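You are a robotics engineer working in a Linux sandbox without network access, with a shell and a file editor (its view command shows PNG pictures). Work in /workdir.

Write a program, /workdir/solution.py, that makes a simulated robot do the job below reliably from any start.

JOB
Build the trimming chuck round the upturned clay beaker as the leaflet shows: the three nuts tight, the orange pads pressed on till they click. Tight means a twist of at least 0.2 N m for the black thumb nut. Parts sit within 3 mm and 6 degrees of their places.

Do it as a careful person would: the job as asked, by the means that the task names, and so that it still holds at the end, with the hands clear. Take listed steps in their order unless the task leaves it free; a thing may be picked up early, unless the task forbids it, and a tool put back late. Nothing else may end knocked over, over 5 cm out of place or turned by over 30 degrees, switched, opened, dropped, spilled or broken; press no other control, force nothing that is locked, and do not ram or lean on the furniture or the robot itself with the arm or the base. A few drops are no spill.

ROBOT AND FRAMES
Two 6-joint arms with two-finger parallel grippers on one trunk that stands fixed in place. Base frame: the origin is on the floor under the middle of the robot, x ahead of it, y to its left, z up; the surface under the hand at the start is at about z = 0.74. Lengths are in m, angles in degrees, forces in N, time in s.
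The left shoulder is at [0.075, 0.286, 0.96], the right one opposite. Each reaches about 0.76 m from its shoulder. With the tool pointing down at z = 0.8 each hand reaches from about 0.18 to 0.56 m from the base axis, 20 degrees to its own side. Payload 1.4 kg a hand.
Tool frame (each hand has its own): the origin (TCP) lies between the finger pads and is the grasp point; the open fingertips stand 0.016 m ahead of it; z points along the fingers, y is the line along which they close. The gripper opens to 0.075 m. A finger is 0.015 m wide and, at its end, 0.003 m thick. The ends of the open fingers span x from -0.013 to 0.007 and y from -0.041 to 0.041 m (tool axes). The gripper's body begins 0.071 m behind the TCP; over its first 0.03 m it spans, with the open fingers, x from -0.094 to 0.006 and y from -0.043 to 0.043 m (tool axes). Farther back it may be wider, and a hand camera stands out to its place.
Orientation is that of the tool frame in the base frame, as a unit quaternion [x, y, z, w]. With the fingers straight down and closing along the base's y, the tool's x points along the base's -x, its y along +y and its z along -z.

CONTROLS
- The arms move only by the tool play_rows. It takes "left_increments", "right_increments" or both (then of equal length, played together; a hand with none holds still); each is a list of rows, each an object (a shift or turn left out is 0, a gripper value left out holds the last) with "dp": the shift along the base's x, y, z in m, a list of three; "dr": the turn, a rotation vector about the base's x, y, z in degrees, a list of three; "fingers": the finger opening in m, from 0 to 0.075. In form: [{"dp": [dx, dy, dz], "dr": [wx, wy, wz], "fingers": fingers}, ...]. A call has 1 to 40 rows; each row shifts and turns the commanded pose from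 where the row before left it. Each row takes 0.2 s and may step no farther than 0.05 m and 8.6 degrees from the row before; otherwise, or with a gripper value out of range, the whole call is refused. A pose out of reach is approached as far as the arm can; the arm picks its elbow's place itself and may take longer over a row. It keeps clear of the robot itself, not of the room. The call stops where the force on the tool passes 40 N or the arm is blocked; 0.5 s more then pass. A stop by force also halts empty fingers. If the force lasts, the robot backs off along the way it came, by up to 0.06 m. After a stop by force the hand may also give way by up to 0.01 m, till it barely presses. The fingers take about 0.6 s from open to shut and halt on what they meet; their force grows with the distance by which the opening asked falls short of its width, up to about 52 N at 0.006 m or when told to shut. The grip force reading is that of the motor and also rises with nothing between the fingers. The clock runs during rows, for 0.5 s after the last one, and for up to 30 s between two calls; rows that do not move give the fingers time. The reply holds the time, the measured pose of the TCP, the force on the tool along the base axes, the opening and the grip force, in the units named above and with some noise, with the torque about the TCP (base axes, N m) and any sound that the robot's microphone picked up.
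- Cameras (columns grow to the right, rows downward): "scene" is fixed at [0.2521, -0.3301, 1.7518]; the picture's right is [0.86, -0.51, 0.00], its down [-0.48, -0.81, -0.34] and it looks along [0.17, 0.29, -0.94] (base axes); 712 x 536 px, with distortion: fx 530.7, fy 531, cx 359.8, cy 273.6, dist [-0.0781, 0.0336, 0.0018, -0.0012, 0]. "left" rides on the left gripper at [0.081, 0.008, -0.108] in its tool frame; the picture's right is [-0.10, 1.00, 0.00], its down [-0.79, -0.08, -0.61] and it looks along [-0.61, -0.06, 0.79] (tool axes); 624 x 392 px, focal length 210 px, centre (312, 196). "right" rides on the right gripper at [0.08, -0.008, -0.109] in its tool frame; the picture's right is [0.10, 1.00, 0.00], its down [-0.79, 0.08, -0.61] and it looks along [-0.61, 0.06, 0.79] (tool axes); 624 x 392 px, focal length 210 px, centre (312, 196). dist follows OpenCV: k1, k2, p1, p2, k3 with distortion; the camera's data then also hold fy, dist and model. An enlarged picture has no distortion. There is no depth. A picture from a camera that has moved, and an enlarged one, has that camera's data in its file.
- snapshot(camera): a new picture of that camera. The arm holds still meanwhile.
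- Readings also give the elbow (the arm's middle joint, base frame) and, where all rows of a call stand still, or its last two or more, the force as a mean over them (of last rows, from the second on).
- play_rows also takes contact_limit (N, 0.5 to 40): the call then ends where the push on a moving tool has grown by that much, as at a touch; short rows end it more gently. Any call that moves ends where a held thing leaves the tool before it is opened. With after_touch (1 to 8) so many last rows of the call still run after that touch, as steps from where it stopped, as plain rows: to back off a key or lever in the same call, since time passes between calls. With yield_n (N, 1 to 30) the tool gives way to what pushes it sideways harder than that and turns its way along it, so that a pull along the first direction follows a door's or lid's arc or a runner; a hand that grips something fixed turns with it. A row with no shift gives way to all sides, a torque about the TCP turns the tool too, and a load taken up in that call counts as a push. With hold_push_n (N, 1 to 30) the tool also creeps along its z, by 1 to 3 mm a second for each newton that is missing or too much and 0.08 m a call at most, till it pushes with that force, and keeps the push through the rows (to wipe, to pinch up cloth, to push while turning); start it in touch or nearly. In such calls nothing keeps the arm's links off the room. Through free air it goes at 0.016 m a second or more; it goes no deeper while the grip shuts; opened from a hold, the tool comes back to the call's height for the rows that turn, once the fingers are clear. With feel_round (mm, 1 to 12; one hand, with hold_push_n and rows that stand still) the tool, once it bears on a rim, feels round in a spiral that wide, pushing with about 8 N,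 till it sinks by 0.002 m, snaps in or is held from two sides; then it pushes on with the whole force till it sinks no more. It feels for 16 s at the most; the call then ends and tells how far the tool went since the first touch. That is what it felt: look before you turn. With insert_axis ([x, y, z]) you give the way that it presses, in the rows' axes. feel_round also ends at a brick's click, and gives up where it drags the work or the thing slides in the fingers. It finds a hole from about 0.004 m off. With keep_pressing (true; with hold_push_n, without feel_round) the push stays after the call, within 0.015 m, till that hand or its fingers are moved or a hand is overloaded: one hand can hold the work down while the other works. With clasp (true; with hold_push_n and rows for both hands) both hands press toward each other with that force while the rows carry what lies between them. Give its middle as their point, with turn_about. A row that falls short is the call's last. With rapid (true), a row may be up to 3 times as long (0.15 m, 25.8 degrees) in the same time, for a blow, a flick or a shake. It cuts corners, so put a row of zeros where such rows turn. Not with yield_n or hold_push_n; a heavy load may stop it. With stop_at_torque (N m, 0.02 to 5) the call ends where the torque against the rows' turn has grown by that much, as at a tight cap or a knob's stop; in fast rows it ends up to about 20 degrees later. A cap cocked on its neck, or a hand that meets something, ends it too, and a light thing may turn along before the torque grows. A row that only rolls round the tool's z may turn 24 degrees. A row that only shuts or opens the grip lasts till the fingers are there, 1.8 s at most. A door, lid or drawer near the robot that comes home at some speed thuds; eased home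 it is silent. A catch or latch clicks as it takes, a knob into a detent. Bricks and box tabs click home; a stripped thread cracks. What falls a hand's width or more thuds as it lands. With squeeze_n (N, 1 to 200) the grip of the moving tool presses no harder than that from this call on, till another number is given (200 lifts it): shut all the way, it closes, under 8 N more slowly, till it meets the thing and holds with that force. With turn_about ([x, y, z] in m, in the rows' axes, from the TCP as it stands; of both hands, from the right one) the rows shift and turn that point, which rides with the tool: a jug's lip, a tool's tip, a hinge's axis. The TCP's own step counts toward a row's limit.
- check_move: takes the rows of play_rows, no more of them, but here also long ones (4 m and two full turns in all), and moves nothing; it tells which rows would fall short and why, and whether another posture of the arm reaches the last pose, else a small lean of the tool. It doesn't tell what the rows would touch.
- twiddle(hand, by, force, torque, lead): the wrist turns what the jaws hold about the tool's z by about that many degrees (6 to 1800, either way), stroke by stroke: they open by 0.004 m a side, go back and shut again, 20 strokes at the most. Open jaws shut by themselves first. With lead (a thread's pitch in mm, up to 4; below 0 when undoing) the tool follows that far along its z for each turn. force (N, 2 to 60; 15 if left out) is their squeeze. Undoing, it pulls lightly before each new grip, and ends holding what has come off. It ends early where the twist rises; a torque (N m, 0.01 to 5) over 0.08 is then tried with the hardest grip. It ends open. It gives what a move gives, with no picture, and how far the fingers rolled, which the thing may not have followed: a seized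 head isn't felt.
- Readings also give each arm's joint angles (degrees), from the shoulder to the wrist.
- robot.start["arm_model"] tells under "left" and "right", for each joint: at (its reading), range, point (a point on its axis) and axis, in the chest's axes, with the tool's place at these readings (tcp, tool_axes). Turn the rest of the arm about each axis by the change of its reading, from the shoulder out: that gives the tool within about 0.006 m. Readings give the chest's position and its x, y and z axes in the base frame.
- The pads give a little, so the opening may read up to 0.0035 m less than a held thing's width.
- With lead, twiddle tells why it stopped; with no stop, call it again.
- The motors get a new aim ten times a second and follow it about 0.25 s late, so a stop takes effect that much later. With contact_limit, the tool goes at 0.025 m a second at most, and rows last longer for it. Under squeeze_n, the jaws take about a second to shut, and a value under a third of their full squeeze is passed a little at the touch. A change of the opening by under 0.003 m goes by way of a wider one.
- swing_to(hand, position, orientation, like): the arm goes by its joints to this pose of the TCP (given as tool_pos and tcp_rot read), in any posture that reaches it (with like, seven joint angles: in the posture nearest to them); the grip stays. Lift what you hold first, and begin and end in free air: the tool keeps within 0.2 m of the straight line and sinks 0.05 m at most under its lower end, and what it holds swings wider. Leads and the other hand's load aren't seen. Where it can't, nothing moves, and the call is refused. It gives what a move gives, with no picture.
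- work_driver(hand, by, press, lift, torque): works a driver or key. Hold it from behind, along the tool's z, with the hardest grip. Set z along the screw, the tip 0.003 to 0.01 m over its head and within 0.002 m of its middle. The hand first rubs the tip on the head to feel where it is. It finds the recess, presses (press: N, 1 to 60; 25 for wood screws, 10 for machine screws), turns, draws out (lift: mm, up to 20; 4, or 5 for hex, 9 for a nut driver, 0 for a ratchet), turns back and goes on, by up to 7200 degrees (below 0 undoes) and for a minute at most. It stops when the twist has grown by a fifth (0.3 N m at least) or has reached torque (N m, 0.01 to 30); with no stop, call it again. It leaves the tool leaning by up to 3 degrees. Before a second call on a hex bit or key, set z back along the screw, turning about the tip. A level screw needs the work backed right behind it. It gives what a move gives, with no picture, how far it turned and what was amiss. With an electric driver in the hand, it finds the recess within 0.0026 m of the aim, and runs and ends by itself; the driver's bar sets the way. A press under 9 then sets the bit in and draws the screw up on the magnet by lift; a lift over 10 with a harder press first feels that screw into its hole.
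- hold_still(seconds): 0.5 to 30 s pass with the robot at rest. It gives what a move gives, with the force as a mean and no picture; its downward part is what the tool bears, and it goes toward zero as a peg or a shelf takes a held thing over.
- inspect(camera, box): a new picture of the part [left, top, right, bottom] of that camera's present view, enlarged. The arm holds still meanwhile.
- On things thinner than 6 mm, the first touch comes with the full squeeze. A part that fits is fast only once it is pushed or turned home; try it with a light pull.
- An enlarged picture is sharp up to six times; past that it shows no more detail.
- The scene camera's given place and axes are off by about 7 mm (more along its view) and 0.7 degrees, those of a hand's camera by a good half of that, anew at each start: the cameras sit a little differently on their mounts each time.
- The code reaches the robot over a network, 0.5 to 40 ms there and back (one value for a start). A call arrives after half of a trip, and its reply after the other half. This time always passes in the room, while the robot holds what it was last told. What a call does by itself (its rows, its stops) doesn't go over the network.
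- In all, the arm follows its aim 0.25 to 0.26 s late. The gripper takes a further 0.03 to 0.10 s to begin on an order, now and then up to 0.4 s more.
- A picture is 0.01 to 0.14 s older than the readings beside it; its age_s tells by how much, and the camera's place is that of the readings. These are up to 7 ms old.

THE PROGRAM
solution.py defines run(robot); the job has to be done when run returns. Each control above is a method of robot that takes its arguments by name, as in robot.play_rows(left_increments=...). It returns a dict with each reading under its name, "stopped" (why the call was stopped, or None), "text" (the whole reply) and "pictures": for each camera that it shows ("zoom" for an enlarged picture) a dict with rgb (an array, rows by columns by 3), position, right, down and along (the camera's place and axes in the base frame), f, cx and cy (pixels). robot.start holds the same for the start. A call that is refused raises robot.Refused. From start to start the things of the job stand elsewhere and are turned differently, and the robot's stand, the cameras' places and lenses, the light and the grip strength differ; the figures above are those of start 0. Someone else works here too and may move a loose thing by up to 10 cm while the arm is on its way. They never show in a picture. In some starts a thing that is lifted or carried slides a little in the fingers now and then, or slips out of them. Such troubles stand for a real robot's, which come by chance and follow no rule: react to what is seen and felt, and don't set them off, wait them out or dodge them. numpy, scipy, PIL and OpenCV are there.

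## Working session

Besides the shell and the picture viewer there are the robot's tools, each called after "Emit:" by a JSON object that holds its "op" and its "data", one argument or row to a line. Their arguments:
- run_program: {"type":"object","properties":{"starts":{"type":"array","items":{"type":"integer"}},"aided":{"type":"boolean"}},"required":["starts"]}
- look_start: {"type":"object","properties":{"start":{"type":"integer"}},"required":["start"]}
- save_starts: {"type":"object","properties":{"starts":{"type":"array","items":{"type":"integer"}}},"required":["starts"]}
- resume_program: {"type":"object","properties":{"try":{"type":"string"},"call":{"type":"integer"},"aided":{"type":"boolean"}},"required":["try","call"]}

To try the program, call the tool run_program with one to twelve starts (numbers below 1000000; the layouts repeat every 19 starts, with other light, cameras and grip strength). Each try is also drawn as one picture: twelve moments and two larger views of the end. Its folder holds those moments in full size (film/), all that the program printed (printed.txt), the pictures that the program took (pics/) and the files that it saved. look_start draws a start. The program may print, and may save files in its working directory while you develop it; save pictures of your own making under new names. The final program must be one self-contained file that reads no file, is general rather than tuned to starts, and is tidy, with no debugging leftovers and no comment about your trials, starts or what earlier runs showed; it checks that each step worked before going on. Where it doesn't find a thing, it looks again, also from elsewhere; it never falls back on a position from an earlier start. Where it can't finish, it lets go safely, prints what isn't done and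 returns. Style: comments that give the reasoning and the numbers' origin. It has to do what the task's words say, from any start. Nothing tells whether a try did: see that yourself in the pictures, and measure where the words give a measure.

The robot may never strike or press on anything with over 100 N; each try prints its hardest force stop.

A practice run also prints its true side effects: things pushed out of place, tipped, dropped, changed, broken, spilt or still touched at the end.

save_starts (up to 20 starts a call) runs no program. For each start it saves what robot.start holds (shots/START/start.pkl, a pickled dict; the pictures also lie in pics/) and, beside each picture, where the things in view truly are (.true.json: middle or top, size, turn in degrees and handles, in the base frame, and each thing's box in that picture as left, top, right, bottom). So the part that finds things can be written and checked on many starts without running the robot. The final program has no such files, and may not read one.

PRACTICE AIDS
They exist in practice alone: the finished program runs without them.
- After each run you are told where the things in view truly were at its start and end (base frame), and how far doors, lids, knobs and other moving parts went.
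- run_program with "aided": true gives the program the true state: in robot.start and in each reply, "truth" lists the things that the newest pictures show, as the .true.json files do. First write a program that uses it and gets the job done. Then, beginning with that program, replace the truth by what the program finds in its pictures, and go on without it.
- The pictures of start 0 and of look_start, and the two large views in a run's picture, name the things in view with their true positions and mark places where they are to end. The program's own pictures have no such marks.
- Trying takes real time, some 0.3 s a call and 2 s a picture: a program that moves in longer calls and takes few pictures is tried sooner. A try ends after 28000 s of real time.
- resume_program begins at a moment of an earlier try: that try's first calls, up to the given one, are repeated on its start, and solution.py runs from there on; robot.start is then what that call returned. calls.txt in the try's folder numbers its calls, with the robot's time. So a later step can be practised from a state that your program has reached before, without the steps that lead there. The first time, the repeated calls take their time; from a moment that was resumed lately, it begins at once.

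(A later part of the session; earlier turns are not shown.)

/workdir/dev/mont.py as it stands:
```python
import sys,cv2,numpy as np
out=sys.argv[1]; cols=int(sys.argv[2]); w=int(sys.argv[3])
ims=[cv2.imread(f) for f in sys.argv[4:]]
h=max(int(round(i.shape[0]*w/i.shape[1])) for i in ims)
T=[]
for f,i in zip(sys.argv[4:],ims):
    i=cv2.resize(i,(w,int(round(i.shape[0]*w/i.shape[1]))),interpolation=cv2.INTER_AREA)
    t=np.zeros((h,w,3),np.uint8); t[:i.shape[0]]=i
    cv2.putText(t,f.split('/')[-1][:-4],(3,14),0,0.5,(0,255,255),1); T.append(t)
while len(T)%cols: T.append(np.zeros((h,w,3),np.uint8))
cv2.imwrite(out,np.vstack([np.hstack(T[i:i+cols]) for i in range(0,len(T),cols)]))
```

```bash
cd /workdir; cat src/50_room.py
```

```text
# ---------------------------------------------------------------- keeping clear of things

class Relief:
    """Heights of all that stands on the table, swollen sideways by a series of margins."""

    CELL = 2 * MM
    CORNER = np.array([-0.3, -0.9])     # the map covers what the two arms can reach
    CELLS = (650, 950)
    LAYERS = 14

    def __init__(self, ground, things):
        height = ground.copy()
        for thing in things:
            points = carry(thing.pose, part_skin(thing.kind, 1.5 * MM))
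            np.maximum.at(height.ravel(), self.cells(points), points[:, 2])
        layers = [height]
        for i in range(1, self.LAYERS):     # crosses and squares in turn add up to an octagon
            shape = cv2.MORPH_CROSS if i % 2 else cv2.MORPH_RECT
            layers.append(cv2.dilate(layers[-1], cv2.getStructuringElement(shape, (3, 3))))
        self.layers = np.stack(layers).reshape(self.LAYERS, -1)

    @classmethod
    def cells(cls, points):
        index = ((points[..., :2] - cls.CORNER) / cls.CELL + 0.5).astype(int)
        return np.ravel_multi_index(np.moveaxis(index, -1, 0), cls.CELLS, mode="clip")

    @classmethod
    def places(cls):
        return np.moveaxis(np.indices(cls.CELLS), 0, -1) * cls.CELL + cls.CORNER

    @classmethod
    def before_robot(cls):
        """The cells that both arms work over."""
        x, y = np.moveaxis(cls.places(), -1, 0)
        return (x > 0.2) & (x < 0.65) & (np.abs(y) < 0.5)

    @classmethod
    def bare(cls, arms):
        """The table, the beam under the arms and their shoulders, with the controller's berth."""
        places = cls.places() - np.mean([arm.error[:2] for arm in arms], 0)
        beam = (places[..., 0] < 0.16) & (np.abs(places[..., 1]) < 0.447)
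        shoulders = np.min([arm.bearing(places)[1] for arm in arms], 0) < 0.07
        return np.select([shoulders, beam], [1.0, 0.9], TABLE).astype(np.float32)

    def clearance(self, points):
        """Sideways room (m) of each set of points; below zero where they touch something."""
        cells, heights = self.cells(points), points[..., 2]
        sets, close = np.nonzero(self.layers[-1, cells] > heights)
        free = (self.layers[:, cells[sets, close]] <= heights[sets, close]).sum(0)
        layers = np.full(len(points), self.LAYERS)
        np.minimum.at(layers, sets, free)
        return (layers - 1) * self.CELL


def outline(arm, poses, opening=None, load=None):
    """Points on the hand, wrist, forearm and a held load, for each tool pose.

    They are lowered by what a tilt of two degrees can do, so that the margin under the
    gripper's body is wider than that under the fingertips.
    """
    poses = np.asarray(poses)
    local = arm.skin(opening)
    if load is not None:
        local = np.r_[local, load]
    points = local @ poses[:, :3, :3].transpose(0, 2, 1) + poses[:, None, :3, 3]
    points[..., 2] -= 0.5 * MM + 0.035 * norm(local)
    across = arm.linkage.solve(poses)[2][:, 1, None] * 0.04     # half the width of the links
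    spine = spread_along(arm.linkage.limb(poses)[:, 1:], 9) - 0.045 * UP
    return np.concatenate([points, spine, spine + across, spine - across], 1)


def spread_along(corners, count):
    """Points along each line that joins the corners, count to a piece."""
    shares = np.linspace(0, 1, count)[:, None]
    points = corners[:, :-1, None] * (1 - shares) + corners[:, 1:, None] * shares
    return points.reshape(len(corners), -1, 3)


def beads(arm, poses):
    """Centres of balls, some 5 cm in radius, that together hold the arm at each pose."""
    poses = np.asarray(poses)
    hand = np.r_[corners((-70, -10), (-25, 25), [-75]), [(-10, 0, -15), (-44, 0, -120), (70, 0, -120)]] * MM
    return np.concatenate([spread_along(arm.linkage.limb(poses), 6),
                           hand @ poses[:, :3, :3].transpose(0, 2, 1) + poses[:, None, :3, 3]], 1)


def berth(arm, poses, other, other_poses=()):
    """Room (m) between the arm at each pose and the other, where that is and is about to be."""
    theirs = beads(other, [other.pose, *other_poses]).reshape(-1, 3)
    between_them = beads(arm, poses)[:, :, None] - theirs
    return norm(between_them).min((1, 2)) - 0.10


def pulled_in(arm, poses, spare=8 * MM):
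    """The poses drawn toward the arm's base as far as needed to leave it some spare reach."""
    poses = np.array(poses)
    for _ in range(4):
        short = np.maximum(spare - arm.linkage.solve(arm.roughly_as_read(poses))[3], 0)
        poses[:, :2, 3] -= unit(poses[:, :2, 3] - arm.linkage.base[:2]) * short[:, None]
    return poses


def sweep(arm, start, end, step):
    """Poses from start to end, swinging level round the arm's base."""
    def polar(pose):
        bearing, radius = arm.bearing(pose[:3, 3])
        azimuth = azimuth_of(pose)
        lean = rot(-UP * azimuth) @ pose[:3, :3]
        return np.array([bearing, radius, pose[2, 3], bearing + wrap(azimuth - bearing)]), lean

    (first, lean), (last, final_lean) = polar(start), polar(end)
    change, turn = last - first, rotvec(final_lean @ lean.T)
    length = norm(change[:3] * [max(first[1], last[1]), 1, 1])
    count = int(max(length / step, np.hypot(change[3], norm(turn)) / (7.5 * DEG))) + 1
    poses = []
    for share in np.arange(1, count + 1) / count:
        bearing, radius, height, azimuth = first + share * change
        position = arm.linkage.base + [radius * np.cos(bearing), radius * np.sin(bearing), height]
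        poses.append(frame(position, rot(UP * azimuth) @ rot(turn * share) @ lean))
    return pulled_in(arm, poses)


def unwind(arm, start, end, step):
    """The same with each joint turning evenly, which is less level but keeps off the joints' stops."""
    first, last = arm.as_read(start), arm.as_read(end)
    change = arm.linkage.solve(last)[0] - arm.linkage.solve(first)[0]
    count = int(max(norm(change * [0.6, 0.5, 0.4, 0.2, 0.2, 0]) / step, norm(change) / (7.5 * DEG))) + 1
    readings = [arm.linkage.turned(first, change * (i + 1) / count) for i in range(count)]
    return [nudged(reading, arm.effect(reading) @ arm.error) for reading in readings]


def climb(arm, pose, clearance):
    """Poses that lead upward from a pose, swerving or leaning only where reach or room run out."""
    def ease(poses):
        return np.minimum(arm.room(poses), 8 * MM), np.minimum(clearance(poses), 12 * MM)

    moves = np.array(list(itertools.product((-1, 0, 1), (-1, 0, 1), (0, 1), (-1, 0, 1))))
    worth = (3 * moves[:, 2] - 0.5 * norm(moves[:, [0, 1, 3]])) * MM - ~moves.any(1)
    (room,), (clear,) = ease([pose])
    for _ in range(40):
        options = [raised(pose, 15 * MM)]
        rooms, clears = ease(options)
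        best = 0
        if rooms[0] < room or clears[0] < clear:
            options = [nudged(pose, np.r_[move[:3] * [7, 7, 12] * MM, pose[:3, 1] * move[3] * 3 * DEG])
                       for move in moves]
            rooms, clears = ease(options)
            allowed = (rooms >= min(room, 2 * MM)) & (clears >= min(clear, 4 * MM))
            best = np.where(allowed, worth + rooms + clears, -2).argmax()
        pose, room, clear = options[best], rooms[best], clears[best]
        yield pose


def route(arm, start, goal, relief, opening=None):
    """The lowest way up, across and down that keeps well clear of things, or None."""
    load = None if arm.held is None else carry(arm.grip, part_skin(arm.held.kind, 5 * MM))
    pace = 0.04 if load is None else 0.03

    def clearance(poses, under=0.0):
        return relief.clearance(outline(arm, poses, opening, load) - under * UP)

    legs = [start], [goal]
    climbs = [climb(arm, leg[0], clearance) for leg in legs]
    for height in np.arange(min(start[2, 3], goal[2, 3]), 1.1, 15 * MM):
        for leg, onward in zip(legs, climbs):
            while leg[-1][2, 3] < height - 5 * MM and (pose := next(onward, None)) is not None:
                leg.append(pose)
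        tops = [leg[-1] for leg in legs]
        swing = sweep if arm.room(sweep(arm, *tops, pace / 3)).min() >= 2 * MM else unwind
        across = swing(arm, *tops, pace / 3)
        # The arm trails its command and cuts corners, hence 15 mm under it and beside it.
        if clearance([tops[0], *across], 15 * MM).min() >= 15 * MM and arm.room(across).min() >= 2 * MM:
            return [*legs[0][1:], *swing(arm, *tops, pace), *legs[1][::-1]]
    return None


PITCHES = np.arange(-39, 67, 3) * DEG
TURN_STEP = 5 * DEG
AZIMUTHS = np.arange(72) * TURN_STEP


@functools.lru_cache(None)
def grip_table(kind, depth):
    """Tool poses on a part at the origin, for each pitch and azimuth."""
    return np.array([[grip_pose(kind, np.eye(4), azimuth, pitch, depth) for azimuth in AZIMUTHS]
                     for pitch in PITCHES])


def fallen_grips(kind, pose):
    """Each (pitch, azimuth, depth) at which only the pads meet a lying part; the tool in its frame."""
    ahead = np.arctan2(pose[1, 2], pose[0, 2])
    hand, grips = hand_solids(round(GRIPS[kind][0] + 1.5), "left"), {}
    for pitch, azimuth, depth in itertools.product(PITCHES[::2], (ahead, ahead + np.pi),
                                                   [PLAIN, *LOW_GRIPS.get(kind, ())]):
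        part = inverse(fallen_grip(kind, pose, azimuth, pitch, depth)) @ pose
        if all(solid.distance(carry(part, part_skin(kind, 1.5 * MM))).min() > 0 for solid in hand):
            grips[pitch, azimuth, depth] = inverse(part)
    return list(grips), np.reshape(list(grips.values()), (-1, 4, 4))


def awkwardness(arm, poses, relief, openings, rise=25 * MM, slack=0.0, view=True):
    """How awkward each tool pose is, to be reached from that far above (inf: impossible).

    A lean, a turned wrist, a stretched arm, a narrow gap and a blocked view each cost precision.
    """
    turn = wrap(azimuth_of(poses) - arm.bearing(poses[..., :3, 3])[0])
    pitch = np.arctan2(-poses[..., 2, 0], -poses[..., 2, 2])
    costs = np.abs(pitch - 12 * DEG) / (30 * DEG) + (turn / (70 * DEG)) ** 2
    possible = arm.linkage.room(poses) > -25 * MM
    near = poses[possible]
    if len(near):
        above = near.copy()
        above[:, 2, 3] += rise
        room = np.minimum(arm.room(near), arm.room(above))
        extra = np.where(room < 2 * MM + slack, np.inf, 3 * np.exp(-np.abs(room) / (10 * MM)))
        reached = np.isfinite(extra)
        if reached.any():
            clear = np.min([relief.clearance(outline(arm, near[reached], o)) for o in openings], 0)
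            extra[reached] += np.where(clear < MM + slack, np.inf, 6 * np.exp(-clear / (5 * MM)))
            sight = np.linspace(arm.mount[:3, 3], PAD_MIDDLE, 20)[:-3]
            sight = sight @ near[:, :3, :3].transpose(0, 2, 1) + near[:, None, :3, 3]
            extra += view * (relief.clearance(sight) < 8 * MM)
        costs[possible] += extra
    costs[~possible] = np.inf
    return costs


def grip_costs(arm, kind, place, relief, spare=7 * MM, lean=None, depth=PLAIN, **options):
    """The awkwardness of holding a part that stands (or leans) at place, for each pitch and azimuth."""
    openings = open_for(kind, spare), open_for(kind, 0)
    return awkwardness(arm, frame(place, lean) @ grip_table(kind, depth), relief, openings, **options)


class Carry:
    """The best way to take a part from one place to another, for each turn it may be given.

    The pitch must be the same at both ends for the part to stay upright. Costs are
    tables by arm, pitch and azimuth; a round part may be turned by any amount.
    """

    def __init__(self, kind, here, there):
        turns = np.arange(len(AZIMUTHS))
        self.total = np.stack([here + np.roll(there, -turn, -1) for turn in turns])
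        costs = self.total.min((1, 2, 3))
        self.turns = turns if kind == "slider" else np.full_like(turns, costs.argmin())
        self.costs = costs[self.turns]

    def choice(self, turn, arms):
        """The arm, the pitch, and the azimuths at the two ends."""
        turn = self.turns[turn]
        arm, pitch, azimuth = np.unravel_index(self.total[turn].argmin(), self.total.shape[1:])
        return arms[arm], PITCHES[pitch], AZIMUTHS[azimuth], AZIMUTHS[azimuth] + AZIMUTHS[turn]


def chained(first, second):
    """Costs of two carries in a row by total turn, and the first one's share of that turn."""
    table = np.stack([cost + np.roll(second, turn) for turn, cost in enumerate(first)])
    return table.min(0), table.argmin(0)
```

```bash
cd /workdir; sed -n 1,60p runs/056_start321/log.txt | cut -c1-200; echo ...; sed -n 136,150p runs/056_start321/log.txt | cut -c1-220; echo ...; sed -n 570,600p runs/056_start321/log.txt | cut -c1-220; sed -n 318,328p runs/056_start321/calls.txt | cut -c1-200; ls runs/056_start321 | grep -v '^L'
```

```text
  find[scene] plate [(0.74, 0.614, -0.155)]
[5] look {'plate': 0.82}
[6] look {'plate': 0.89}
  find[scene] rack [(0.91, 0.466, -0.288)]
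  find[scene] rod [(0.9, 0.468, -0.312), (0.85, 0.468, -0.356), (0.84, 0.467, -0.267)]
  find[scene] beaker [(0.73, 0.296, -0.258)]
  find[scene] cone [(0.88, 0.474, -0.495)]
  find[scene] slider [(0.89, 0.683, 0.018), (0.81, 0.361, 0.202), (0.68, 0.41, 0.009)]
  find[scene] pad [(0.99, 0.608, 0.01), (0.97, 0.466, 0.042), (0.97, 0.61, 0.099)]
  find[scene] spinner [(0.87, 0.692, -0.334)]
  find[scene] nut [(0.99, 0.26, 0.011), (0.94, 0.533, 0.074), (0.93, 0.577, 0.179)]
  find[scene] pin [(0.63, 0.414, -0.147, 'no')]
  find[scene] pin [(0.63, 0.414, -0.147, 'no'), (0.34, 0.577, 0.16, 'no')]
[76] look {'plate': 0.85} ld[ -6.38 -15.76  -0.9    1.71  -1.33  -2.83]
[80] look {'plate': 0.9} rd[-8.22 -9.21 -8.19 -1.11  4.53 -0.71]
  find[left] pin [(0.69, 0.417, -0.155)]
MISSING {} cal [array([ 0.64,  2.43, -2.55]), array([-0.79, -0.38, -3.62])]
===== slider 1 call 91 t 48.1
SAVED s_056_start321_91 at call 91
[92] look {'beaker': 0.84} beakerd[0. 0. 0. 0. 0. 0.]
[93] look {'slider': 0.89} sliderd[0. 0. 0. 0. 0. 0.]
[94] look {'slider': 0.93} sliderd[0. 0. 0. 0. 0. 0.]
[95] look {'pad': 0.97} padd[0. 0. 0. 0. 0. 0.]
[96] look {'pad': 0.98} padd[0. 0. 0. 0. 0. 0.]
[97] look {'pad': 1.0} padd[0. 0. 0. 0. 0. 0.]
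[98] look {'spinner': 0.92} spinnerd[0. 0. 0. 0. 0. 0.]
[99] look {'nut': 1.0} nutd[0. 0. 0. 0. 0. 0.]
[100] look {'nut': 0.95} nutd[0. 0. 0. 0. 0. 0.]
[101] look {'nut': 0.88} nutd[0. 0. 0. 0. 0. 0.]
[102] look {'pin': 0.8} pind[0. 0. 0. 0. 0. 0.]
plan slider 2.33 right 36 90 5  (0, 0) [0.38 0.19 0.74] [ 0.64 -0.11  0.78]
[104] look {'slider': 0.91} rd[ 0.03  0.4  -0.39 -0.26 -0.51  0.02] sliderd[ 0.63  0.49  0.    0.01  0.02 -0.11]
[106] look {'slider': 0.9} rd[ 0.    0.07 -0.07 -0.07 -0.12  0.  ] sliderd[0.03 0.03 0.01 0.01 0.02 0.09]
[108] look {'slider': 0.86} rd[ 0.21  0.11  0.16 -0.14 -0.04 -0.01] sliderd[-0.34 -0.26 -0.01  0.03  0.01 -0.03]
[111] look {'slider': 0.86} rd[0. 0. 0. 0. 0. 0.] sliderd[-0.01  0.22 21.52  0.38 -0.02  0.36]
!! lost left 0.681 0.804 [ 0.3 16.7  4.1]
[116] look {'plate': 0.8} ld[ 0.31 16.73  4.07  0.53 -1.29 -0.71] rd[-0.11  1.32  1.66  0.1   0.55  0.33]
[118] look {'slider': 0.79} ld[-0.01  0.4  -0.16 -0.03  0.04  0.01] rd[-0.5  -0.54  0.23  0.15 -0.03  0.17] sliderd[ 259.42 -300.38   57.45   -1.32    1.01  -83.85]
[121] look {'slider': 0.77} ld[-0.62  0.29  0.4   0.01  0.01  0.06] rd[-0.78  1.2  -0.61  0.35  0.18  0.1 ] sliderd[  0.92   0.15 -18.2    0.35  -0.42   0.21]
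   at [ 1.8 24.8] 0.7 lag [-0.7 -0.6 -1.2]
[124] look {'slider': 0.78} ld[-0.49  0.24  0.22  0.02  0.    0.05] rd[-0.15 -0.89  0.39  0.04 -0.01  0.03] sliderd[ 0.29 -0.94  0.29 -0.09 -0.82  0.13]
   at [ 1.5 25.1] 0.2 lag [-1.   0.3 -1.8]
[127] look {'slider': 0.76} ld[-0.27  0.1   0.24  0.01  0.02  0.03] rd[-0.41  0.09  1.04  0.03 -0.21 -0.17] sliderd[ 2.22  0.73  4.9  -0.07 -0.58 -0.15]
   at [ 1. 30.] 0.8 lag [0.5 0.1 1.8]
   lowered -0.6 [-0.2  0.   2.9]
[140] look {'slider': 0.73} ld[-0.34  0.06  0.07  0.02 -0.01 -0.03] rd[-0.64 -0.33  1.07  0.08 -0.38 -0.15] sliderd[ -1.54  -0.13 -29.84   0.05  -0.19  -0.23]
   at [0.6 0.2] 1.0 lag [-0.5  0.5  2.6]
[145] look {'slider': 0.85} ld[-0.19  0.03  0.07  0.03 -0.03  0.02] rd[-0.28 -0.35 -1.15 -0.12  0.37 -0.17] sliderd[ 0.22 -0.28 -0.14  0.46  0.95  0.63]
   final slider 1 [0.9 0.6] 0.5
===== slider 3 call 145 t 106.8
SAVED s_056_start321_145 at call 145
[146] look {'cone': 0.89} coned[0. 0. 0. 0. 0. 0.]
[147] look {'slider': 0.89} sliderd[0. 0. 0. 0. 0. 0.]
[148] look {'slider': 0.88} sliderd[0. 0. 0. 0. 0. 0.]
[149] look {'pad': 0.96} padd[0. 0. 0. 0. 0. 0.]
[150] look {'pad': 0.95} padd[0. 0. 0. 0. 0. 0.]
[151] look {'nut': 1.0} nutd[0. 0. 0. 0. 0. 0.]
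plan slider 2.19 right 33 0 30  (0, 0) [0.41 0.03 0.74] [ 0.64 -0.2   0.78]
[154] look {'slider': 0.92} rd[ 2.54  0.09  0.44 -0.23 -0.39  0.36] sliderd[ 2.75 -1.18  0.05 -0.02  0.01  2.22]
[156] look {'slider': 0.84} rd[ 0.05 -0.03 -0.45  0.08 -0.05 -0.01] sliderd[-0.76  0.36  0.03 -0.01  0.01 -0.07]
...
   lowered 4.8 [1.4 1.  5. ]
[312] look {'nut': 0.83} ld[-0.03  0.07  0.08  0.01 -0.04 -0.01] rd[ 1.23 -0.02  0.01  0.47 -0.41 -0.15] nutd[  2.4    0.34 -10.21   0.27   0.37  -0.59]
   at [3.5 4.8] 0.4 lag [1.6 1.1 4.9]
[317] look {'nut': 0.75} ld[ 0.01  0.11 -0.04  0.02  0.01  0.01] rd[-0.87 -0.48 -0.68 -0.37  0.42 -0.01] nutd[-4.22 -1.2   1.19 -0.65  1.09  0.02]
   final nut 1 [0.9 6.9] 1.2
strokes right 48 [ 60. -20.]
[319] look {'nut': 0.86} rd[-4.78 -2.92  0.58  0.01  0.21 -0.19] nutd[ 0.73  0.43  0.08  0.39 -0.09 -0.01]
[321] look {'nut': 0.86} rd[-2.85 -1.2  -1.21  0.06  0.   -0.03] nutd[ 1.14 -0.2  -0.28  0.08 -0.6  -0.  ]
[323] look {'nut': 0.82} rd[-2.18 -0.5   0.43 -0.06  0.01 -0.06] nutd[ 0.67 -0.12 -0.18 -0.1  -0.08  0.  ]
!! note stopped in row 6 (right hand): the force on the tool passed its limit at 40 N (the readings are from after the stop); the commanded pose is now the measured one
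!! nut 1: the right arm was stopped on its way
  find[scene] rack [(0.9, 0.467, -0.288)]
  find[scene] rod [(0.9, 0.468, -0.311), (0.89, 0.469, -0.356), (0.87, 0.467, -0.267)]
  find[scene] beaker [(0.82, 0.296, -0.258)]
  find[scene] cone [(0.89, 0.474, -0.495)]
...
[1130] look {'pad': 0.82} ld[-0.04  0.02  0.03 -0.01  0.01  0.02] rd[-0.16 -0.05  0.59  0.02 -0.29 -0.16] padd[ 1.12 -0.7   0.72  0.19 -0.39  0.1 ]
   at [ 0.7 15.2] 0.1 lag [-0.5 -0.2 -1.1]
   lowered -0.3 [-1.   0.6  3.1]
   press [-1.2  1.8  5.2] [2.7 0.1 7.6] True
[1144] look {'pad': 0.86} ld[ 0.12  0.11 -0.04 -0.01  0.01 -0.  ] rd[ 1.33 -0.57  0.32 -0.11  0.23  0.1 ] padd[-0.74  0.46  1.2   0.35  0.56  0.  ]
   seated pad 1 0.856655290102389 [1.1 1.2] 0.7
===== pad 3 call 1144 t 1795.9
SAVED s_056_start321_1144 at call 1144
[1145] look {'pad': 0.98} padd[0. 0. 0. 0. 0. 0.]
plan pad 10.35 right 54 35 70  (6.5, 7) [0.61 0.1  0.74] [ 0.64 -0.2   0.84]
[1148] look {'pad': 0.91} rd[ 0.17  0.19  1.3   0.25 -0.34 -0.  ] padd[-1.63 -1.44 -0.03 -0.02  0.02 -0.33]
[1150] look {'pad': 0.95} rd[ 0.26 -0.08 -0.27 -0.05 -0.03 -0.02] padd[-1.52  0.48  0.02  0.01  0.01  1.91]
[1152] look {'pad': 0.98} rd[ 0.12 -0.35 -0.   -0.02  0.01 -0.09] padd[-0.49  1.37  0.    0.   -0.    5.69]
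[1156] look {'pad': 0.96} rd[0. 0. 0. 0. 0. 0.] padd[ 1.24  0.34 22.48 -1.99 -2.37  0.09]
!! note stopped in row 32 (right hand): the force on the tool passed its limit at 40 N (the readings are from after the stop); the commanded pose is now the measured one
!! pad 3: the right arm was stopped on its way
!! note stopped in row 7 (right hand): the force on the tool passed its limit at 40 N (the readings are from after the stop); the commanded pose is now the measured one
[1163] look {'pad': 0.95} rd[0. 0. 0. 0. 0. 0.] padd[-206.62 -100.72   11.06    1.81    0.98    7.6 ]
[1172] look {'pad': 0.97} rd[ 0.23  0.04 -0.61  0.14 -0.14 -0.05] padd[-1.97  0.08  0.02 -0.01  0.01  5.88]
  find[scene] rack [(0.89, 0.466, -0.288)]
  find[scene] pad [(0.98, 0.404, 0.002), (0.96, 0.608, 0.01)]
  find[scene] spinner [(0.93, 0.692, -0.334)]
[1184] look {'plate': 0.91} ld[-0.46 -0.75  0.46  0.12  0.11 -0.14]
[1186] look {'plate': 0.9} rd[ 2.3   0.43 -0.65  0.2  -0.13  0.17]
MISSING {} cal [array([ 0.64,  2.43, -2.55]), array([-0.79, -0.38, -3.62])]
===== pad 3 call 1192 t 1897.2
SAVED s_056_start321_1192 at call 1192
[1193] look {'rack': 0.88} rackd[0. 0. 0. 0. 0. 0.]
[1194] look {'pad': 0.98} padd[0. 0. 0. 0. 0. 0.]
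[1195] look {'pad': 0.96} padd[0. 0. 0. 0. 0. 0.]
[1196] look {'spinner': 0.93} spinnerd[0. 0. 0. 0. 0. 0.]
318 307.5 s play_rows
319 307.6 s inspect
320 309.4 s play_rows
321 309.5 s inspect
322 311.5 s play_rows
323 311.6 s inspect
324 313.4 s play_rows
325 314.4 s play_rows
326 316.3 s play_rows
327 317.2 s play_rows
328 319.1 s play_rows
M0091.png
M0365.png
M1192.png
calls.txt
film
film.png
log.txt
pics
printed.txt
solution.py
```

```bash
cd /workdir; ls runs/056_start321/pics | sed -n '/^03[12]/p' | head -30; cat dev/pic.py; ls runs/056_start321/film; sed -n 1150,1166p runs/056_start321/calls.txt; sed -n 320,335p runs/056_start321/calls.txt
```

```text
031_zoom.json
031_zoom.png
032_zoom.json
032_zoom.png
"""python dev/pic.py RUN call... -> montage tmp/m.png of the pictures taken at these calls"""
import sys,glob,os,subprocess
d='/workdir/runs/'+sys.argv[1]
calls=[int(l.split()[0]) for l in open(d+'/calls.txt') if l[0].isdigit() and l.split()[3]=='inspect']
f=sorted(int(os.path.basename(x).split('_')[0]) for x in glob.glob(d+'/pics/*_zoom.json'))
m=dict(zip(calls,f))
cols=int(os.environ.get('COLS',3)); w=int(os.environ.get('W',460))
print({c:m[int(c)] for c in sys.argv[2:]})
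subprocess.run(['python','/workdir/dev/mont.py','/workdir/tmp/m.png',str(cols),str(w)]+[f'{d}/pics/{m[int(c)]:03d}_zoom.png' for c in sys.argv[2:]])
00_0s.png
01_52s.png
02_107s.png
03_175s.png
04_283s.png
05_442s.png
06_722s.png
07_901s.png
08_1117s.png
09_1387s.png
10_1710s.png
11_2114s.png
1150 1815.3 s inspect
1151 1816.8 s play_rows
1152 1816.8 s inspect
1153 1817.8 s play_rows
1154 1818.9 s play_rows
1155 1820.6 s play_rows
1156 1820.7 s inspect
1157 1829.5 s play_rows
1158 1836.5 s play_rows
1159 1837.4 s play_rows
1160 1838.3 s play_rows
1161 1840.1 s play_rows
1162 1847.3 s play_rows
1163 1847.3 s inspect
1164 1849.2 s play_rows
1165 1850.5 s play_rows
1166 1851.8 s play_rows
320 309.4 s play_rows
321 309.5 s inspect
322 311.5 s play_rows
323 311.6 s inspect
324 313.4 s play_rows
325 314.4 s play_rows
326 316.3 s play_rows
327 317.2 s play_rows
328 319.1 s play_rows
329 325.1 s play_rows
330 332.3 s play_rows
331 332.3 s inspect
332 332.9 s inspect
333 332.9 s inspect
334 333.0 s inspect
335 333.1 s inspect
```

View /workdir/runs/056_start321/film.png

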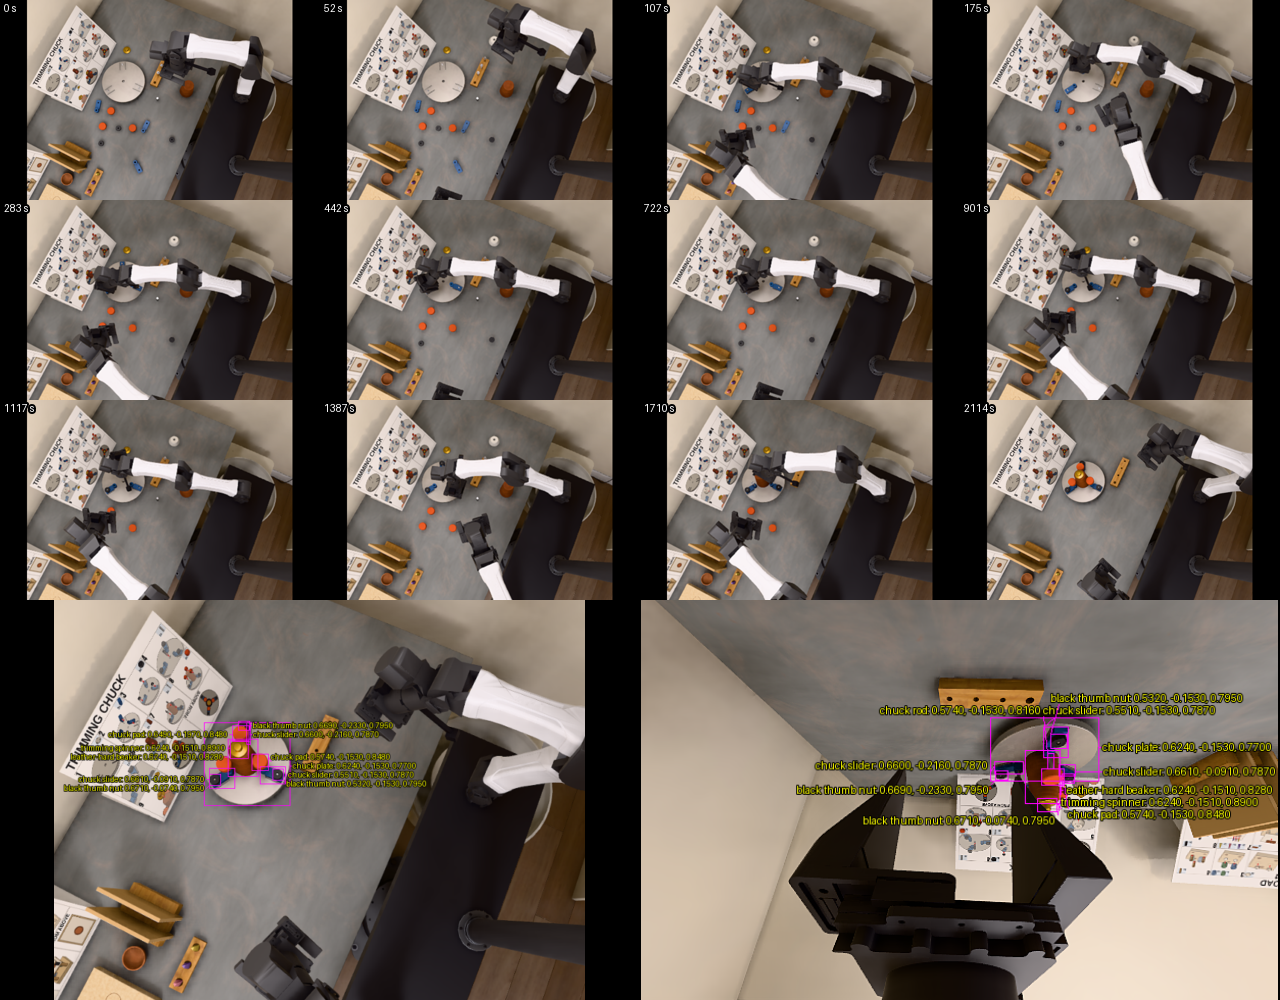

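```bash
cd /workdir; tail -30 runs/056_start321/printed.txt | cut -c1-400; COLS=3 W=460 python dev/pic.py 056_start321 312 317 319 321 323 1156; cat dev/tcpz.py | head -40
```

```text
!! lost left 0.681 0.804 [ 0.3 16.7  4.1]
!! note stopped in row 6 (right hand): the force on the tool passed its limit at 40 N (the readings are from after the stop); the commanded pose is now the measured one
!! nut 1: the right arm was stopped on its way
!! note stopped in row 32 (right hand): the force on the tool passed its limit at 40 N (the readings are from after the stop); the commanded pose is now the measured one
!! pad 3: the right arm was stopped on its way
!! note stopped in row 7 (right hand): the force on the tool passed its limit at 40 N (the readings are from after the stop); the commanded pose is now the measured one
   seated spinner 0.9034749034749034 [1.3 0.7] 1.2
BUILT 2092.9

{'312': 344, '317': 350, '319': 352, '321': 354, '323': 356, '1156': 1222}
"""python dev/tcpz.py RUN side call... -> read TCP at these pictures"""
import sys,glob,os,json,numpy as np
d='/workdir/runs/'+sys.argv[1]
calls=[int(l.split()[0]) for l in open(d+'/calls.txt') if l[0].isdigit() and l.split()[3]=='inspect']
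f=sorted(int(os.path.basename(x).split('_')[0]) for x in glob.glob(d+'/pics/*_zoom.json'))
m=dict(zip(calls,f))
for c in sys.argv[3:]:
    j=json.load(open(f'{d}/pics/{m[int(c)]:03d}_zoom.json'))
    print(c, {k:v for k,v in j.items() if k in('position','along','right')})
```

View /workdir/tmp/m.png

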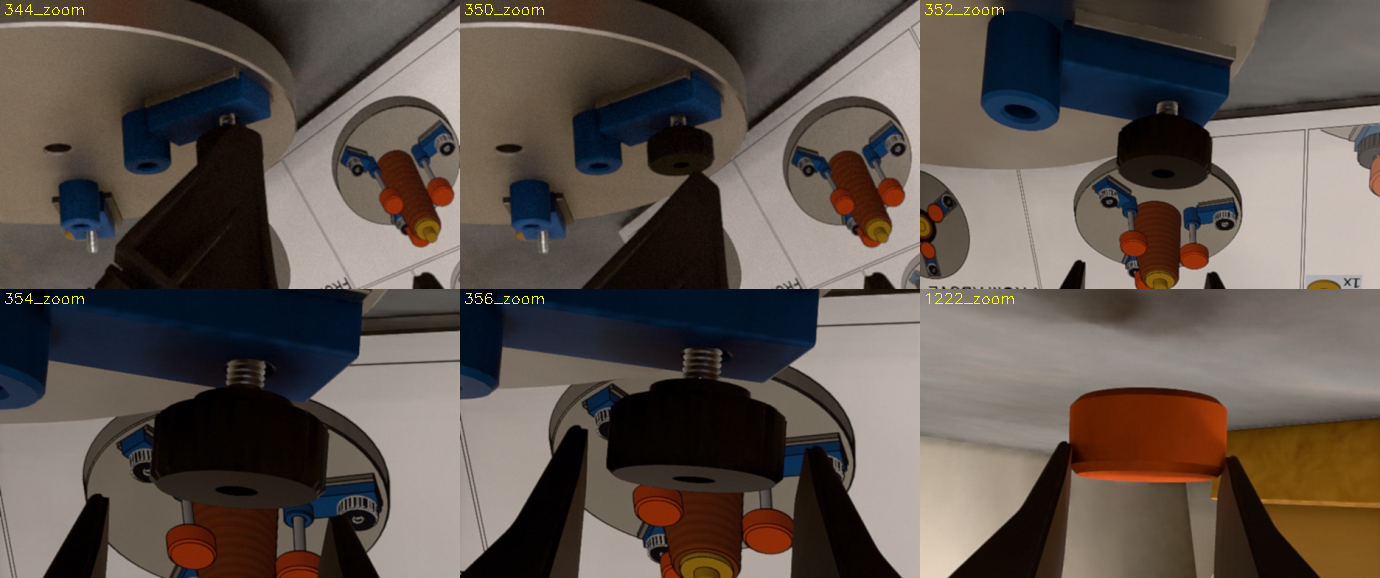

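```bash
cd /workdir; grep -n '!!\|^plan pad\|=====' runs/056_start315/log.txt | sed -n '14,80p' | cut -c1-330
```

```text
419:===== rod 1 call 999 t 1281.8
436:===== rod 2 call 1036 t 1336.4
452:===== pad 3 call 1069 t 1383.0
457:plan pad 4.37 left 12 -15 -45  (0, 0) [0.51 0.16 0.74] [0.35 0.   0.74]
464:plan pad 2.74 right 21 45 0  (0, 0) [ 0.35 -0.    0.74] [ 0.56 -0.17  0.84]
469:!! note left hand out of reach, approached as far as the arm can: row 16 (row 16: the arm can't take that pose from this posture; short by 0.004 m and 0.0 degrees)
470:!! pad 3: the left arm was stopped on its way
480:===== pad 3 call 1160 t 1545.4
485:plan pad 3.77 right 21 75 0  (0, 0) [ 0.35 -0.    0.74] [ 0.56 -0.17  0.84]
490:!! note left hand out of reach, approached as far as the arm can: row 12 (row 12: joint 4 at its end (1 is at the shoulder); short by 0.003 m and 0.0 degrees)
491:!! pad 3: the left arm was stopped on its way
501:===== pad 3 call 1231 t 1675.1
506:plan pad 4.93 right 18 95 0  (0, 0) [0.29 0.05 0.74] [ 0.56 -0.17  0.84]
511:!! note left hand out of reach, approached as far as the arm can: row 12 (row 12: the arm can't take that pose from this posture; short by 0.004 m and 0.0 degrees)
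512:!! pad 3: the left arm was stopped on its way
522:===== pad 3 call 1302 t 1801.9
527:plan pad 5.67 right 24 50 0  (0, 0) [ 0.3  -0.    0.74] [ 0.56 -0.17  0.84]
532:!! note left hand out of reach, approached as far as the arm can: row 12 (row 12: the arm can't take that pose from this posture; short by 0.004 m and 0.0 degrees)
533:!! pad 3: the left arm was stopped on its way
543:===== pad 3 call 1371 t 1914.9
548:plan pad 6.64 right 24 105 0  (0, 0) [ 0.35 -0.    0.74] [ 0.56 -0.17  0.84]
561:===== pad 1 call 1408 t 1998.4
564:plan pad 2.81 left 39 -20 -50  (0, 0) [0.58 0.09 0.74] [ 0.48 -0.12  0.84]
581:===== pad 2 call 1447 t 2048.8
584:plan pad 3.61 right 45 5 50  (0, 0) [0.6  0.   0.74] [ 0.48 -0.21  0.84]
597:===== spinner call 1483 t 2113.6
615:===== None call 1514 t 2153.9
```

```bash
cd /workdir; sed -n 50,135p runs/056_start310/log.txt | cut -c1-230
```

```text
===== slider 1 call 162 t 109.5
SAVED s_056_start310_162 at call 162
[163] look {'pad': 0.85} padd[0. 0. 0. 0. 0. 0.]
[164] look {'spinner': 0.9} spinnerd[0. 0. 0. 0. 0. 0.]
[165] look {'nut': 0.89} nutd[0. 0. 0. 0. 0. 0.]
[166] look {'pin': 0.63} pind[0. 0. 0. 0. 0. 0.]
[167] look {'beaker': 0.5} beakerd[0. 0. 0. 0. 0. 0.]
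plan slider 2.76 right 48 35 15  (0, 0) [0.57 0.08 0.74] [ 0.56 -0.12  0.78]
[170] look {'slider': 0.95} rd[ 0.6   0.12  1.73  0.12 -0.31 -0.02] sliderd[ 0.63  3.09 -0.02 -0.    0.01  0.28]
[172] look {'slider': 0.81} rd[ 0.48 -0.51 -0.54 -0.14  0.   -0.  ] sliderd[-1.52  1.88  0.05  0.02  0.   -0.03]
[174] look {'slider': 0.78} rd[-0.08 -0.07  0.19 -0.16  0.11 -0.  ] sliderd[ 0.17  0.06 -0.02  0.03 -0.02 -0.06]
[178] look {'slider': 0.81} rd[0. 0. 0. 0. 0. 0.] sliderd[-0.4   1.61 23.91  0.31 -0.67  0.47]
!! lost right 0.854 0.897 [-6.  -1.3  0.8]
[182] look {'plate': 0.9} ld[-1.4  -0.44  1.55 -0.18 -0.19  0.26] rd[-6.04 -1.31  0.75  0.12 -0.35  0.92]
[184] look {'slider': 0.83} ld[ 0.34 -0.   -0.69 -0.08 -0.05 -0.09] rd[-0.8  -0.9   0.55  0.1   0.15  0.48] sliderd[  -6.81 -212.64   50.58   -0.38    1.54  -19.42]
[187] look {'slider': 0.76} ld[-0.13  0.08  0.11 -0.01 -0.01  0.02] rd[ 0.34 -1.13  0.59 -0.28  0.04 -0.03] sliderd[  6.59  -0.49 -11.35  -0.57  -0.77  -1.87]
   at [ 1.7 27.1] 0.6 lag [ 0.  -0.2 -0.3]
[190] look {'slider': 0.78} ld[-0.11  0.07  0.1   0.   -0.    0.  ] rd[ 0.23 -0.17  0.1  -0.08  0.03  0.01] sliderd[ 0.58  0.53 -0.08  0.04 -0.07  0.03]
   at [ 1.3 27.1] 0.5 lag [ 0.2 -0.4 -0.1]
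[193] look {'slider': 0.77} ld[-0.09  0.06  0.03  0.01  0.    0.  ] rd[-0.21  0.28 -0.34 -0.07  0.09  0.03] sliderd[-0.66  0.67 -0.93  0.36 -0.02 -0.32]
   at [ 0.5 26.1] 0.2 lag [ 0.2 -0.5 -0.4]
   lowered 24.3 [2.2 1.4 3.9]
   lowered 24.3 [3.4 1.4 5.3]
[199] look {'slider': 0.78} ld[-0.12  0.02 -0.04  0.01  0.01 -0.01] rd[-0.52  1.47  0.68  0.06 -0.04  0.22] sliderd[ 3.37  3.81 -0.96  0.65 -1.12 -0.25]
   at [ 5.  25.2] 1.2 lag [3.4 1.5 5.5]
[202] look {'slider': 0.78} ld[ 0.08 -0.01  0.16  0.02 -0.02  0.02] rd[-0.55  0.54 -0.8  -0.1   0.13  0.09] sliderd[-3.92 -1.76  0.33 -0.41  1.18  0.18]
   at [ 1.6 25.5] 0.1 lag [ 0.1  0.6 -0.6]
[205] look {'slider': 0.79} ld[-0.03  0.01  0.02  0.01 -0.   -0.  ] rd[ 0.1   0.08 -0.04 -0.03  0.02  0.05] sliderd[ 0.82 -1.3   1.03 -0.01  0.07  0.09]
   at [ 0.5 26.5] 0.2 lag [ 0.1  0.2 -0.4]
   lowered 3.3 [ 0.2 -0.2  3.7]
   lowered 2.9 [0.3 0.1 5.4]
[218] look {'slider': 0.73} ld[-0.21 -0.18  0.09  0.    0.02 -0.04] rd[-0.47  0.26  1.59  0.29 -0.28  0.17] sliderd[  0.05   0.35 -22.22   0.51  -0.54   0.27]
   at [0.6 4.3] 0.7 lag [0.7 0.1 5.2]
[221] look {'slider': 0.78} ld[ 0.01  0.06 -0.03  0.03  0.01  0.04] rd[ 0.14 -0.43 -1.33 -0.12  0.07  0.16] sliderd[-0.22 -0.31  1.5  -0.56  0.74  0.21]
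   at [0.3 5.8] 0.3 lag [0.2 0.4 0.1]
   lowered 3.6 [-0.3  0.8  3.8]
   lowered 3.0 [0.1 0.1 5.3]
[227] look {'slider': 0.72} ld[-0.16 -0.15  0.12 -0.01  0.01 -0.02] rd[ 0.03  0.25  1.24  0.2  -0.12  0.03] sliderd[ 0.34  0.27 -1.48  0.54 -0.55 -0.07]
   at [0.6 4.3] 0.6 lag [0.3 0.1 5.3]
[230] look {'plate': 0.88} ld[ 0.07 -0.01 -0.02  0.01  0.01  0.04] rd[ 0.18 -1.28 -1.77  0.15  0.   -0.36]
[232] look {'slider': 0.84} ld[-0.05 -0.02 -0.24 -0.01 -0.03 -0.01] rd[-0.13 -0.27  0.22  0.02  0.08  0.13] sliderd[ 0.59 -1.18 31.78 -0.34 -0.08  0.33]
[235] look {'slider': 0.79} ld[ 0.02 -0.05 -0.05 -0.01 -0.    0.02] rd[ 0.53 -0.5   0.79 -0.1  -0.02 -0.05] sliderd[ 0.1  -0.55 -7.11 -0.12  0.04 -0.33]
   at [ 1.5 29. ] 0.3 lag [ 0.3 -0.5  1. ]
[238] look {'slider': 0.79} ld[ 0.   -0.04 -0.03 -0.01  0.    0.01] rd[ 0.19 -0.55  0.02 -0.09  0.01 -0.06] sliderd[-0.06  0.16 -1.63 -0.19  0.2  -0.03]
   at [ 1.4 27.4] 0.1 lag [ 0.6 -0.3  0.2]
[241] look {'slider': 0.76} ld[-0.01 -0.    0.01  0.    0.    0.  ] rd[-0.04 -0.01 -0.16 -0.15  0.08 -0.02] sliderd[-1.28  0.47 -0.91 -0.28  0.13  0.04]
   at [ 0.7 26.5] 0.4 lag [ 0.1 -0.2 -0.4]
   lowered 23.5 [ 0.1 -0.3  3. ]
   lowered 4.8 [ 0.3 -0.4  3.9]
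   lowered 3.6 [0.  0.1 4.8]
[254] look {'slider': 0.7} ld[-0.14 -0.14  0.1   0.    0.   -0.02] rd[-0.04  0.43  0.78  0.1  -0.22  0.  ] sliderd[ -0.13   1.15 -21.93   0.82   0.05  -1.  ]
   at [0.7 4.5] 0.5 lag [-0.2  0.2  5. ]
[257] look {'slider': 0.76} ld[-0.    0.09  0.08  0.02 -0.    0.03] rd[-0.23 -0.44 -1.41 -0.12  0.05  0.01] sliderd[ 0.14 -0.35  0.85 -0.65 -0.33  0.44]
   at [0.3 5.4] 0.3 lag [ 0.2  0.5 -0.2]
   lowered 3.8 [ 0.4 -0.8  4.5]
   lowered 2.9 [ 0.1 -0.1  5.3]
[263] look {'slider': 0.7} ld[-0.23 -0.1   0.07 -0.01  0.   -0.02] rd[-0.03  0.54  1.26  0.14 -0.09  0.01] sliderd[ 0.45  0.36 -1.01  0.78  0.22  0.23]
   at [0.7 4.4] 0.6 lag [ 0.  -0.   5.4]
[266] look {'slider': 0.75} ld[-0.04  0.11 -0.02  0.02  0.    0.05] rd[-0.02 -0.83 -1.07 -0.29  0.04  0.01] sliderd[-0.25 -0.61  1.55 -0.87  0.25  0.22]
   at [0.1 5.9] 0.4 lag [0.1 0.6 0. ]
   lowered 3.8 [-0.1  0.3  3.9]
   lowered 2.9 [ 0.4 -0.7  5.1]
[272] look {'slider': 0.76} ld[-0.18 -0.12  0.1  -0.01 -0.   -0.02] rd[ 0.29 -0.35  0.94  0.23 -0.12 -0.  ] sliderd[ 1.1  -0.85 -1.84  0.45 -1.16 -0.26]
   at [1.4 4.1] 0.9 lag [ 0.9 -0.5  5.2]
[275] look {'plate': 0.89} ld[ 0.05 -0.01 -0.03  0.01  0.02  0.04] rd[-0.48  1.36 -1.14  0.15  0.06  0.04]
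[277] look {'slider': 0.84} ld[-0.09 -0.02 -0.22 -0.01 -0.03 -0.  ] rd[-0.31 -0.4   0.37  0.06  0.07  0.22] sliderd[-0.05  1.54 34.14 -0.07  1.21  0.63]
[280] look {'slider': 0.8} ld[-0.01 -0.07 -0.03 -0.01  0.01  0.04] rd[-0.03  0.16  0.28 -0.13  0.04  0.03] sliderd[-1.19 -1.27 -9.19 -0.11 -0.54 -0.09]
   at [ 0.8 29. ] 0.2 lag [-0.1 -0.4  1.5]
   lowered 23.2 [0.3 0.4 4.8]
   lowered 23.0 [0.5 0.1 5.8]
[287] look {'slider': 0.75} ld[-0.18 -0.12  0.09 -0.01  0.01  0.  ] rd[-0.16  0.83  1.59 -0.18 -0.02  0.14] sliderd[ 0.49  1.35 -4.22 -0.4   0.66 -0.26]
   at [ 0.8 24.8] 0.6 lag [0.9 0.2 6. ]
[290] look {'slider': 0.76} ld[ 0.    0.07 -0.01  0.02  0.    0.03] rd[-0.32  0.36 -1.6  -0.2   0.15  0.03] sliderd[-0.1  -1.6   0.93 -0.03  0.11 -0.03]
   at [ 0.8 25.7] 0.7 lag [ 0.5 -0.6  0.4]
   lowered 23.1 [0.1 1.  3.8]
   lowered 4.2 [0.4 0.  5.2]
   lowered 3.5 [0.2 0.1 5.4]
[304] look {'slider': 0.74} ld[-0.22 -0.16  0.1  -0.01  0.   -0.03] rd[-0.44  0.19  0.95 -0.11 -0.02  0.17] sliderd[ -0.43   1.33 -21.02   0.7   -0.38  -0.56]
   at [0.6 4.7] 0.3 lag [0.5 0.4 5.6]
!! slider 1: the slider 1 will not go in
[311] look {'slider': 0.87} rd[0. 0. 0. 0. 0. 0.] sliderd[-181.5   220.94   -7.44    0.09   -1.56   38.34]
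[319] look {'slider': 0.9} rd[ 0.   -0.22 -3.07 -0.33  0.2  -0.01] sliderd[-0.76 -1.    0.04  0.01 -0.01 -0.45]
  find[scene] rack [(0.85, 0.292, -0.274)]
  find[scene] rod [(1.0, 0.298, -0.25), (0.98, 0.279, -0.336), (0.97, 0.289, -0.293)]
  find[scene] cone [(1.0, 0.398, -0.192)]
  find[scene] slider [(0.87, 0.274, -0.076), (0.84, 0.376, 0.122)]
```

```bash
cd /workdir; sed -n 136,260p runs/056_start310/log.txt | grep -v '^\[' | cut -c1-200 | head -90; python dev/mont.py tmp/m.png 1 1200 runs/056_start310/L0227.jpg runs/056_start310/L0230.jpg runs/056_start310/L0263.jpg
```

```text
  find[scene] pad [(0.91, 0.471, 0.038), (0.83, 0.657, 0.157), (0.76, 0.629, 0.013)]
  find[scene] spinner [(0.88, 0.503, -0.595)]
  find[scene] nut [(0.97, 0.389, -0.101), (0.93, 0.316, 0.029), (0.8, 0.541, 0.023)]
  find[scene] pin [(0.62, 0.536, -0.357, 'no')]
  find[scene] pin [(0.59, 0.536, -0.357, 'no')]
  find[left] pin [(0.8, 0.539, -0.363)]
  find[right] beaker [(0.7, 0.398, -0.436)]
MISSING {} cal [array([-1.95, -1.48,  5.54]), array([1.88, 3.99, 0.65])]
===== slider 1 call 423 t 363.9
SAVED s_056_start310_423 at call 423
plan slider 1.58 right 27 50 15  (0, 0) [0.39 0.11 0.74] [ 0.56 -0.12  0.78]
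   at [ 0.4 27.5] 0.3 lag [-0.  -0.3  0.6]
   lowered 4.4 [-0.   0.   4.6]
   lowered 3.9 [-0.4 -0.   5.6]
   at [0.4 4.9] 0.1 lag [-0.6  0.2  5.7]
   at [0.3 6.1] 0.0 lag [ 0.1  0.3 -0.1]
   lowered 4.0 [-0.2  0.2  3.9]
   lowered 3.6 [0.  0.3 5.7]
   at [0.4 4.9] 0.2 lag [-0.1  0.2  5.9]
   at [0.7 6.4] 0.5 lag [0.  0.5 0.4]
   lowered 4.3 [-0.3  0.2  4.2]
   lowered 3.8 [-0.2 -0.3  5.5]
   at [0.3 5. ] 0.4 lag [-0.2 -0.3  5.5]
   at [ 0.1 27.2] 0.3 lag [ 0.   0.4 -0. ]
   lowered 4.2 [-0.2  0.   4.1]
   lowered 3.8 [-0.5  0.4  5.7]
   at [0.3 5. ] 0.1 lag [-0.2  0.3  5.8]
   at [0.3 6.8] 0.4 lag [0.2 0.6 0.8]
   lowered 4.1 [ 0.1 -0.2  4.2]
   lowered 3.9 [-0.1 -0.3  5.7]
   at [0.3 4.9] 0.3 lag [ 0.1 -0.4  5.8]
   at [0.2 6.3] 0.2 lag [ 0.6 -0.2  0.3]
   lowered 4.0 [-0.1 -0.9  4. ]
   lowered 3.5 [-0.2  0.4  5.7]
   at [0.3 5. ] 0.1 lag [-0.1  0.4  5.9]
   at [ 1.2 29. ] 0.3 lag [ 0.5 -0.1  1.3]
   at [ 0.  28.1] 0.1 lag [ 0.5 -0.6  1. ]
   lowered 4.0 [-0.3 -0.1  4. ]
   lowered 3.9 [-0.4  0.3  5.9]
   at [0.3 5. ] 0.1 lag [-0.2  0.2  6.1]
   at [0.3 7.2] 0.2 lag [0.2 0.5 1.4]
   lowered 3.7 [-0.4 -0.3  3.9]
   lowered 3.2 [-0.1 -0.3  5.5]
   at [0.4 4.8] 0.3 lag [-0.  -0.2  5.7]
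!! slider 1: the slider 1 will not go in
  find[scene] rack [(0.84, 0.291, -0.274)]
  find[scene] rod [(1.0, 0.298, -0.25), (0.98, 0.279, -0.336), (0.97, 0.288, -0.293)]
  find[scene] cone [(1.0, 0.398, -0.193)]
  find[scene] slider [(0.87, 0.274, -0.076), (0.84, 0.456, -0.3)]
  find[scene] pad [(0.92, 0.47, 0.038), (0.83, 0.657, 0.157), (0.77, 0.628, 0.013)]
  find[scene] spinner [(0.89, 0.502, -0.596)]
  find[scene] nut [(0.96, 0.316, 0.029), (0.93, 0.389, -0.101), (0.8, 0.541, 0.022)]
  find[scene] pin [(0.61, 0.536, -0.358, 'no')]
  find[scene] pin [(0.59, 0.536, -0.358, 'no')]
  find[left] beaker [(0.41, 0.4, -0.439, 'no')]
  find[left] pin [(0.78, 0.539, -0.362)]
  find[right] beaker [(0.8, 0.399, -0.437)]
MISSING {} cal [array([-1.95, -1.48,  5.54]), array([1.88, 3.99, 0.65])]
===== slider 1 call 671 t 593.2
SAVED s_056_start310_671 at call 671
plan slider 2.44 right 27 -15 5  (0, 0) [ 0.45 -0.32  0.74] [ 0.56 -0.12  0.78]
   at [ 2.1 27.7] 0.3 lag [ 0.2 -0.1  0.4]
   at [ 1.2 24.7] 0.2 lag [-0.3  0.3 -0.4]
   at [ 0.1 28.4] 0.1 lag [ 0.  -0.3  0.1]
   lowered 0.2 [ 0.2 -0.6  3.7]
```

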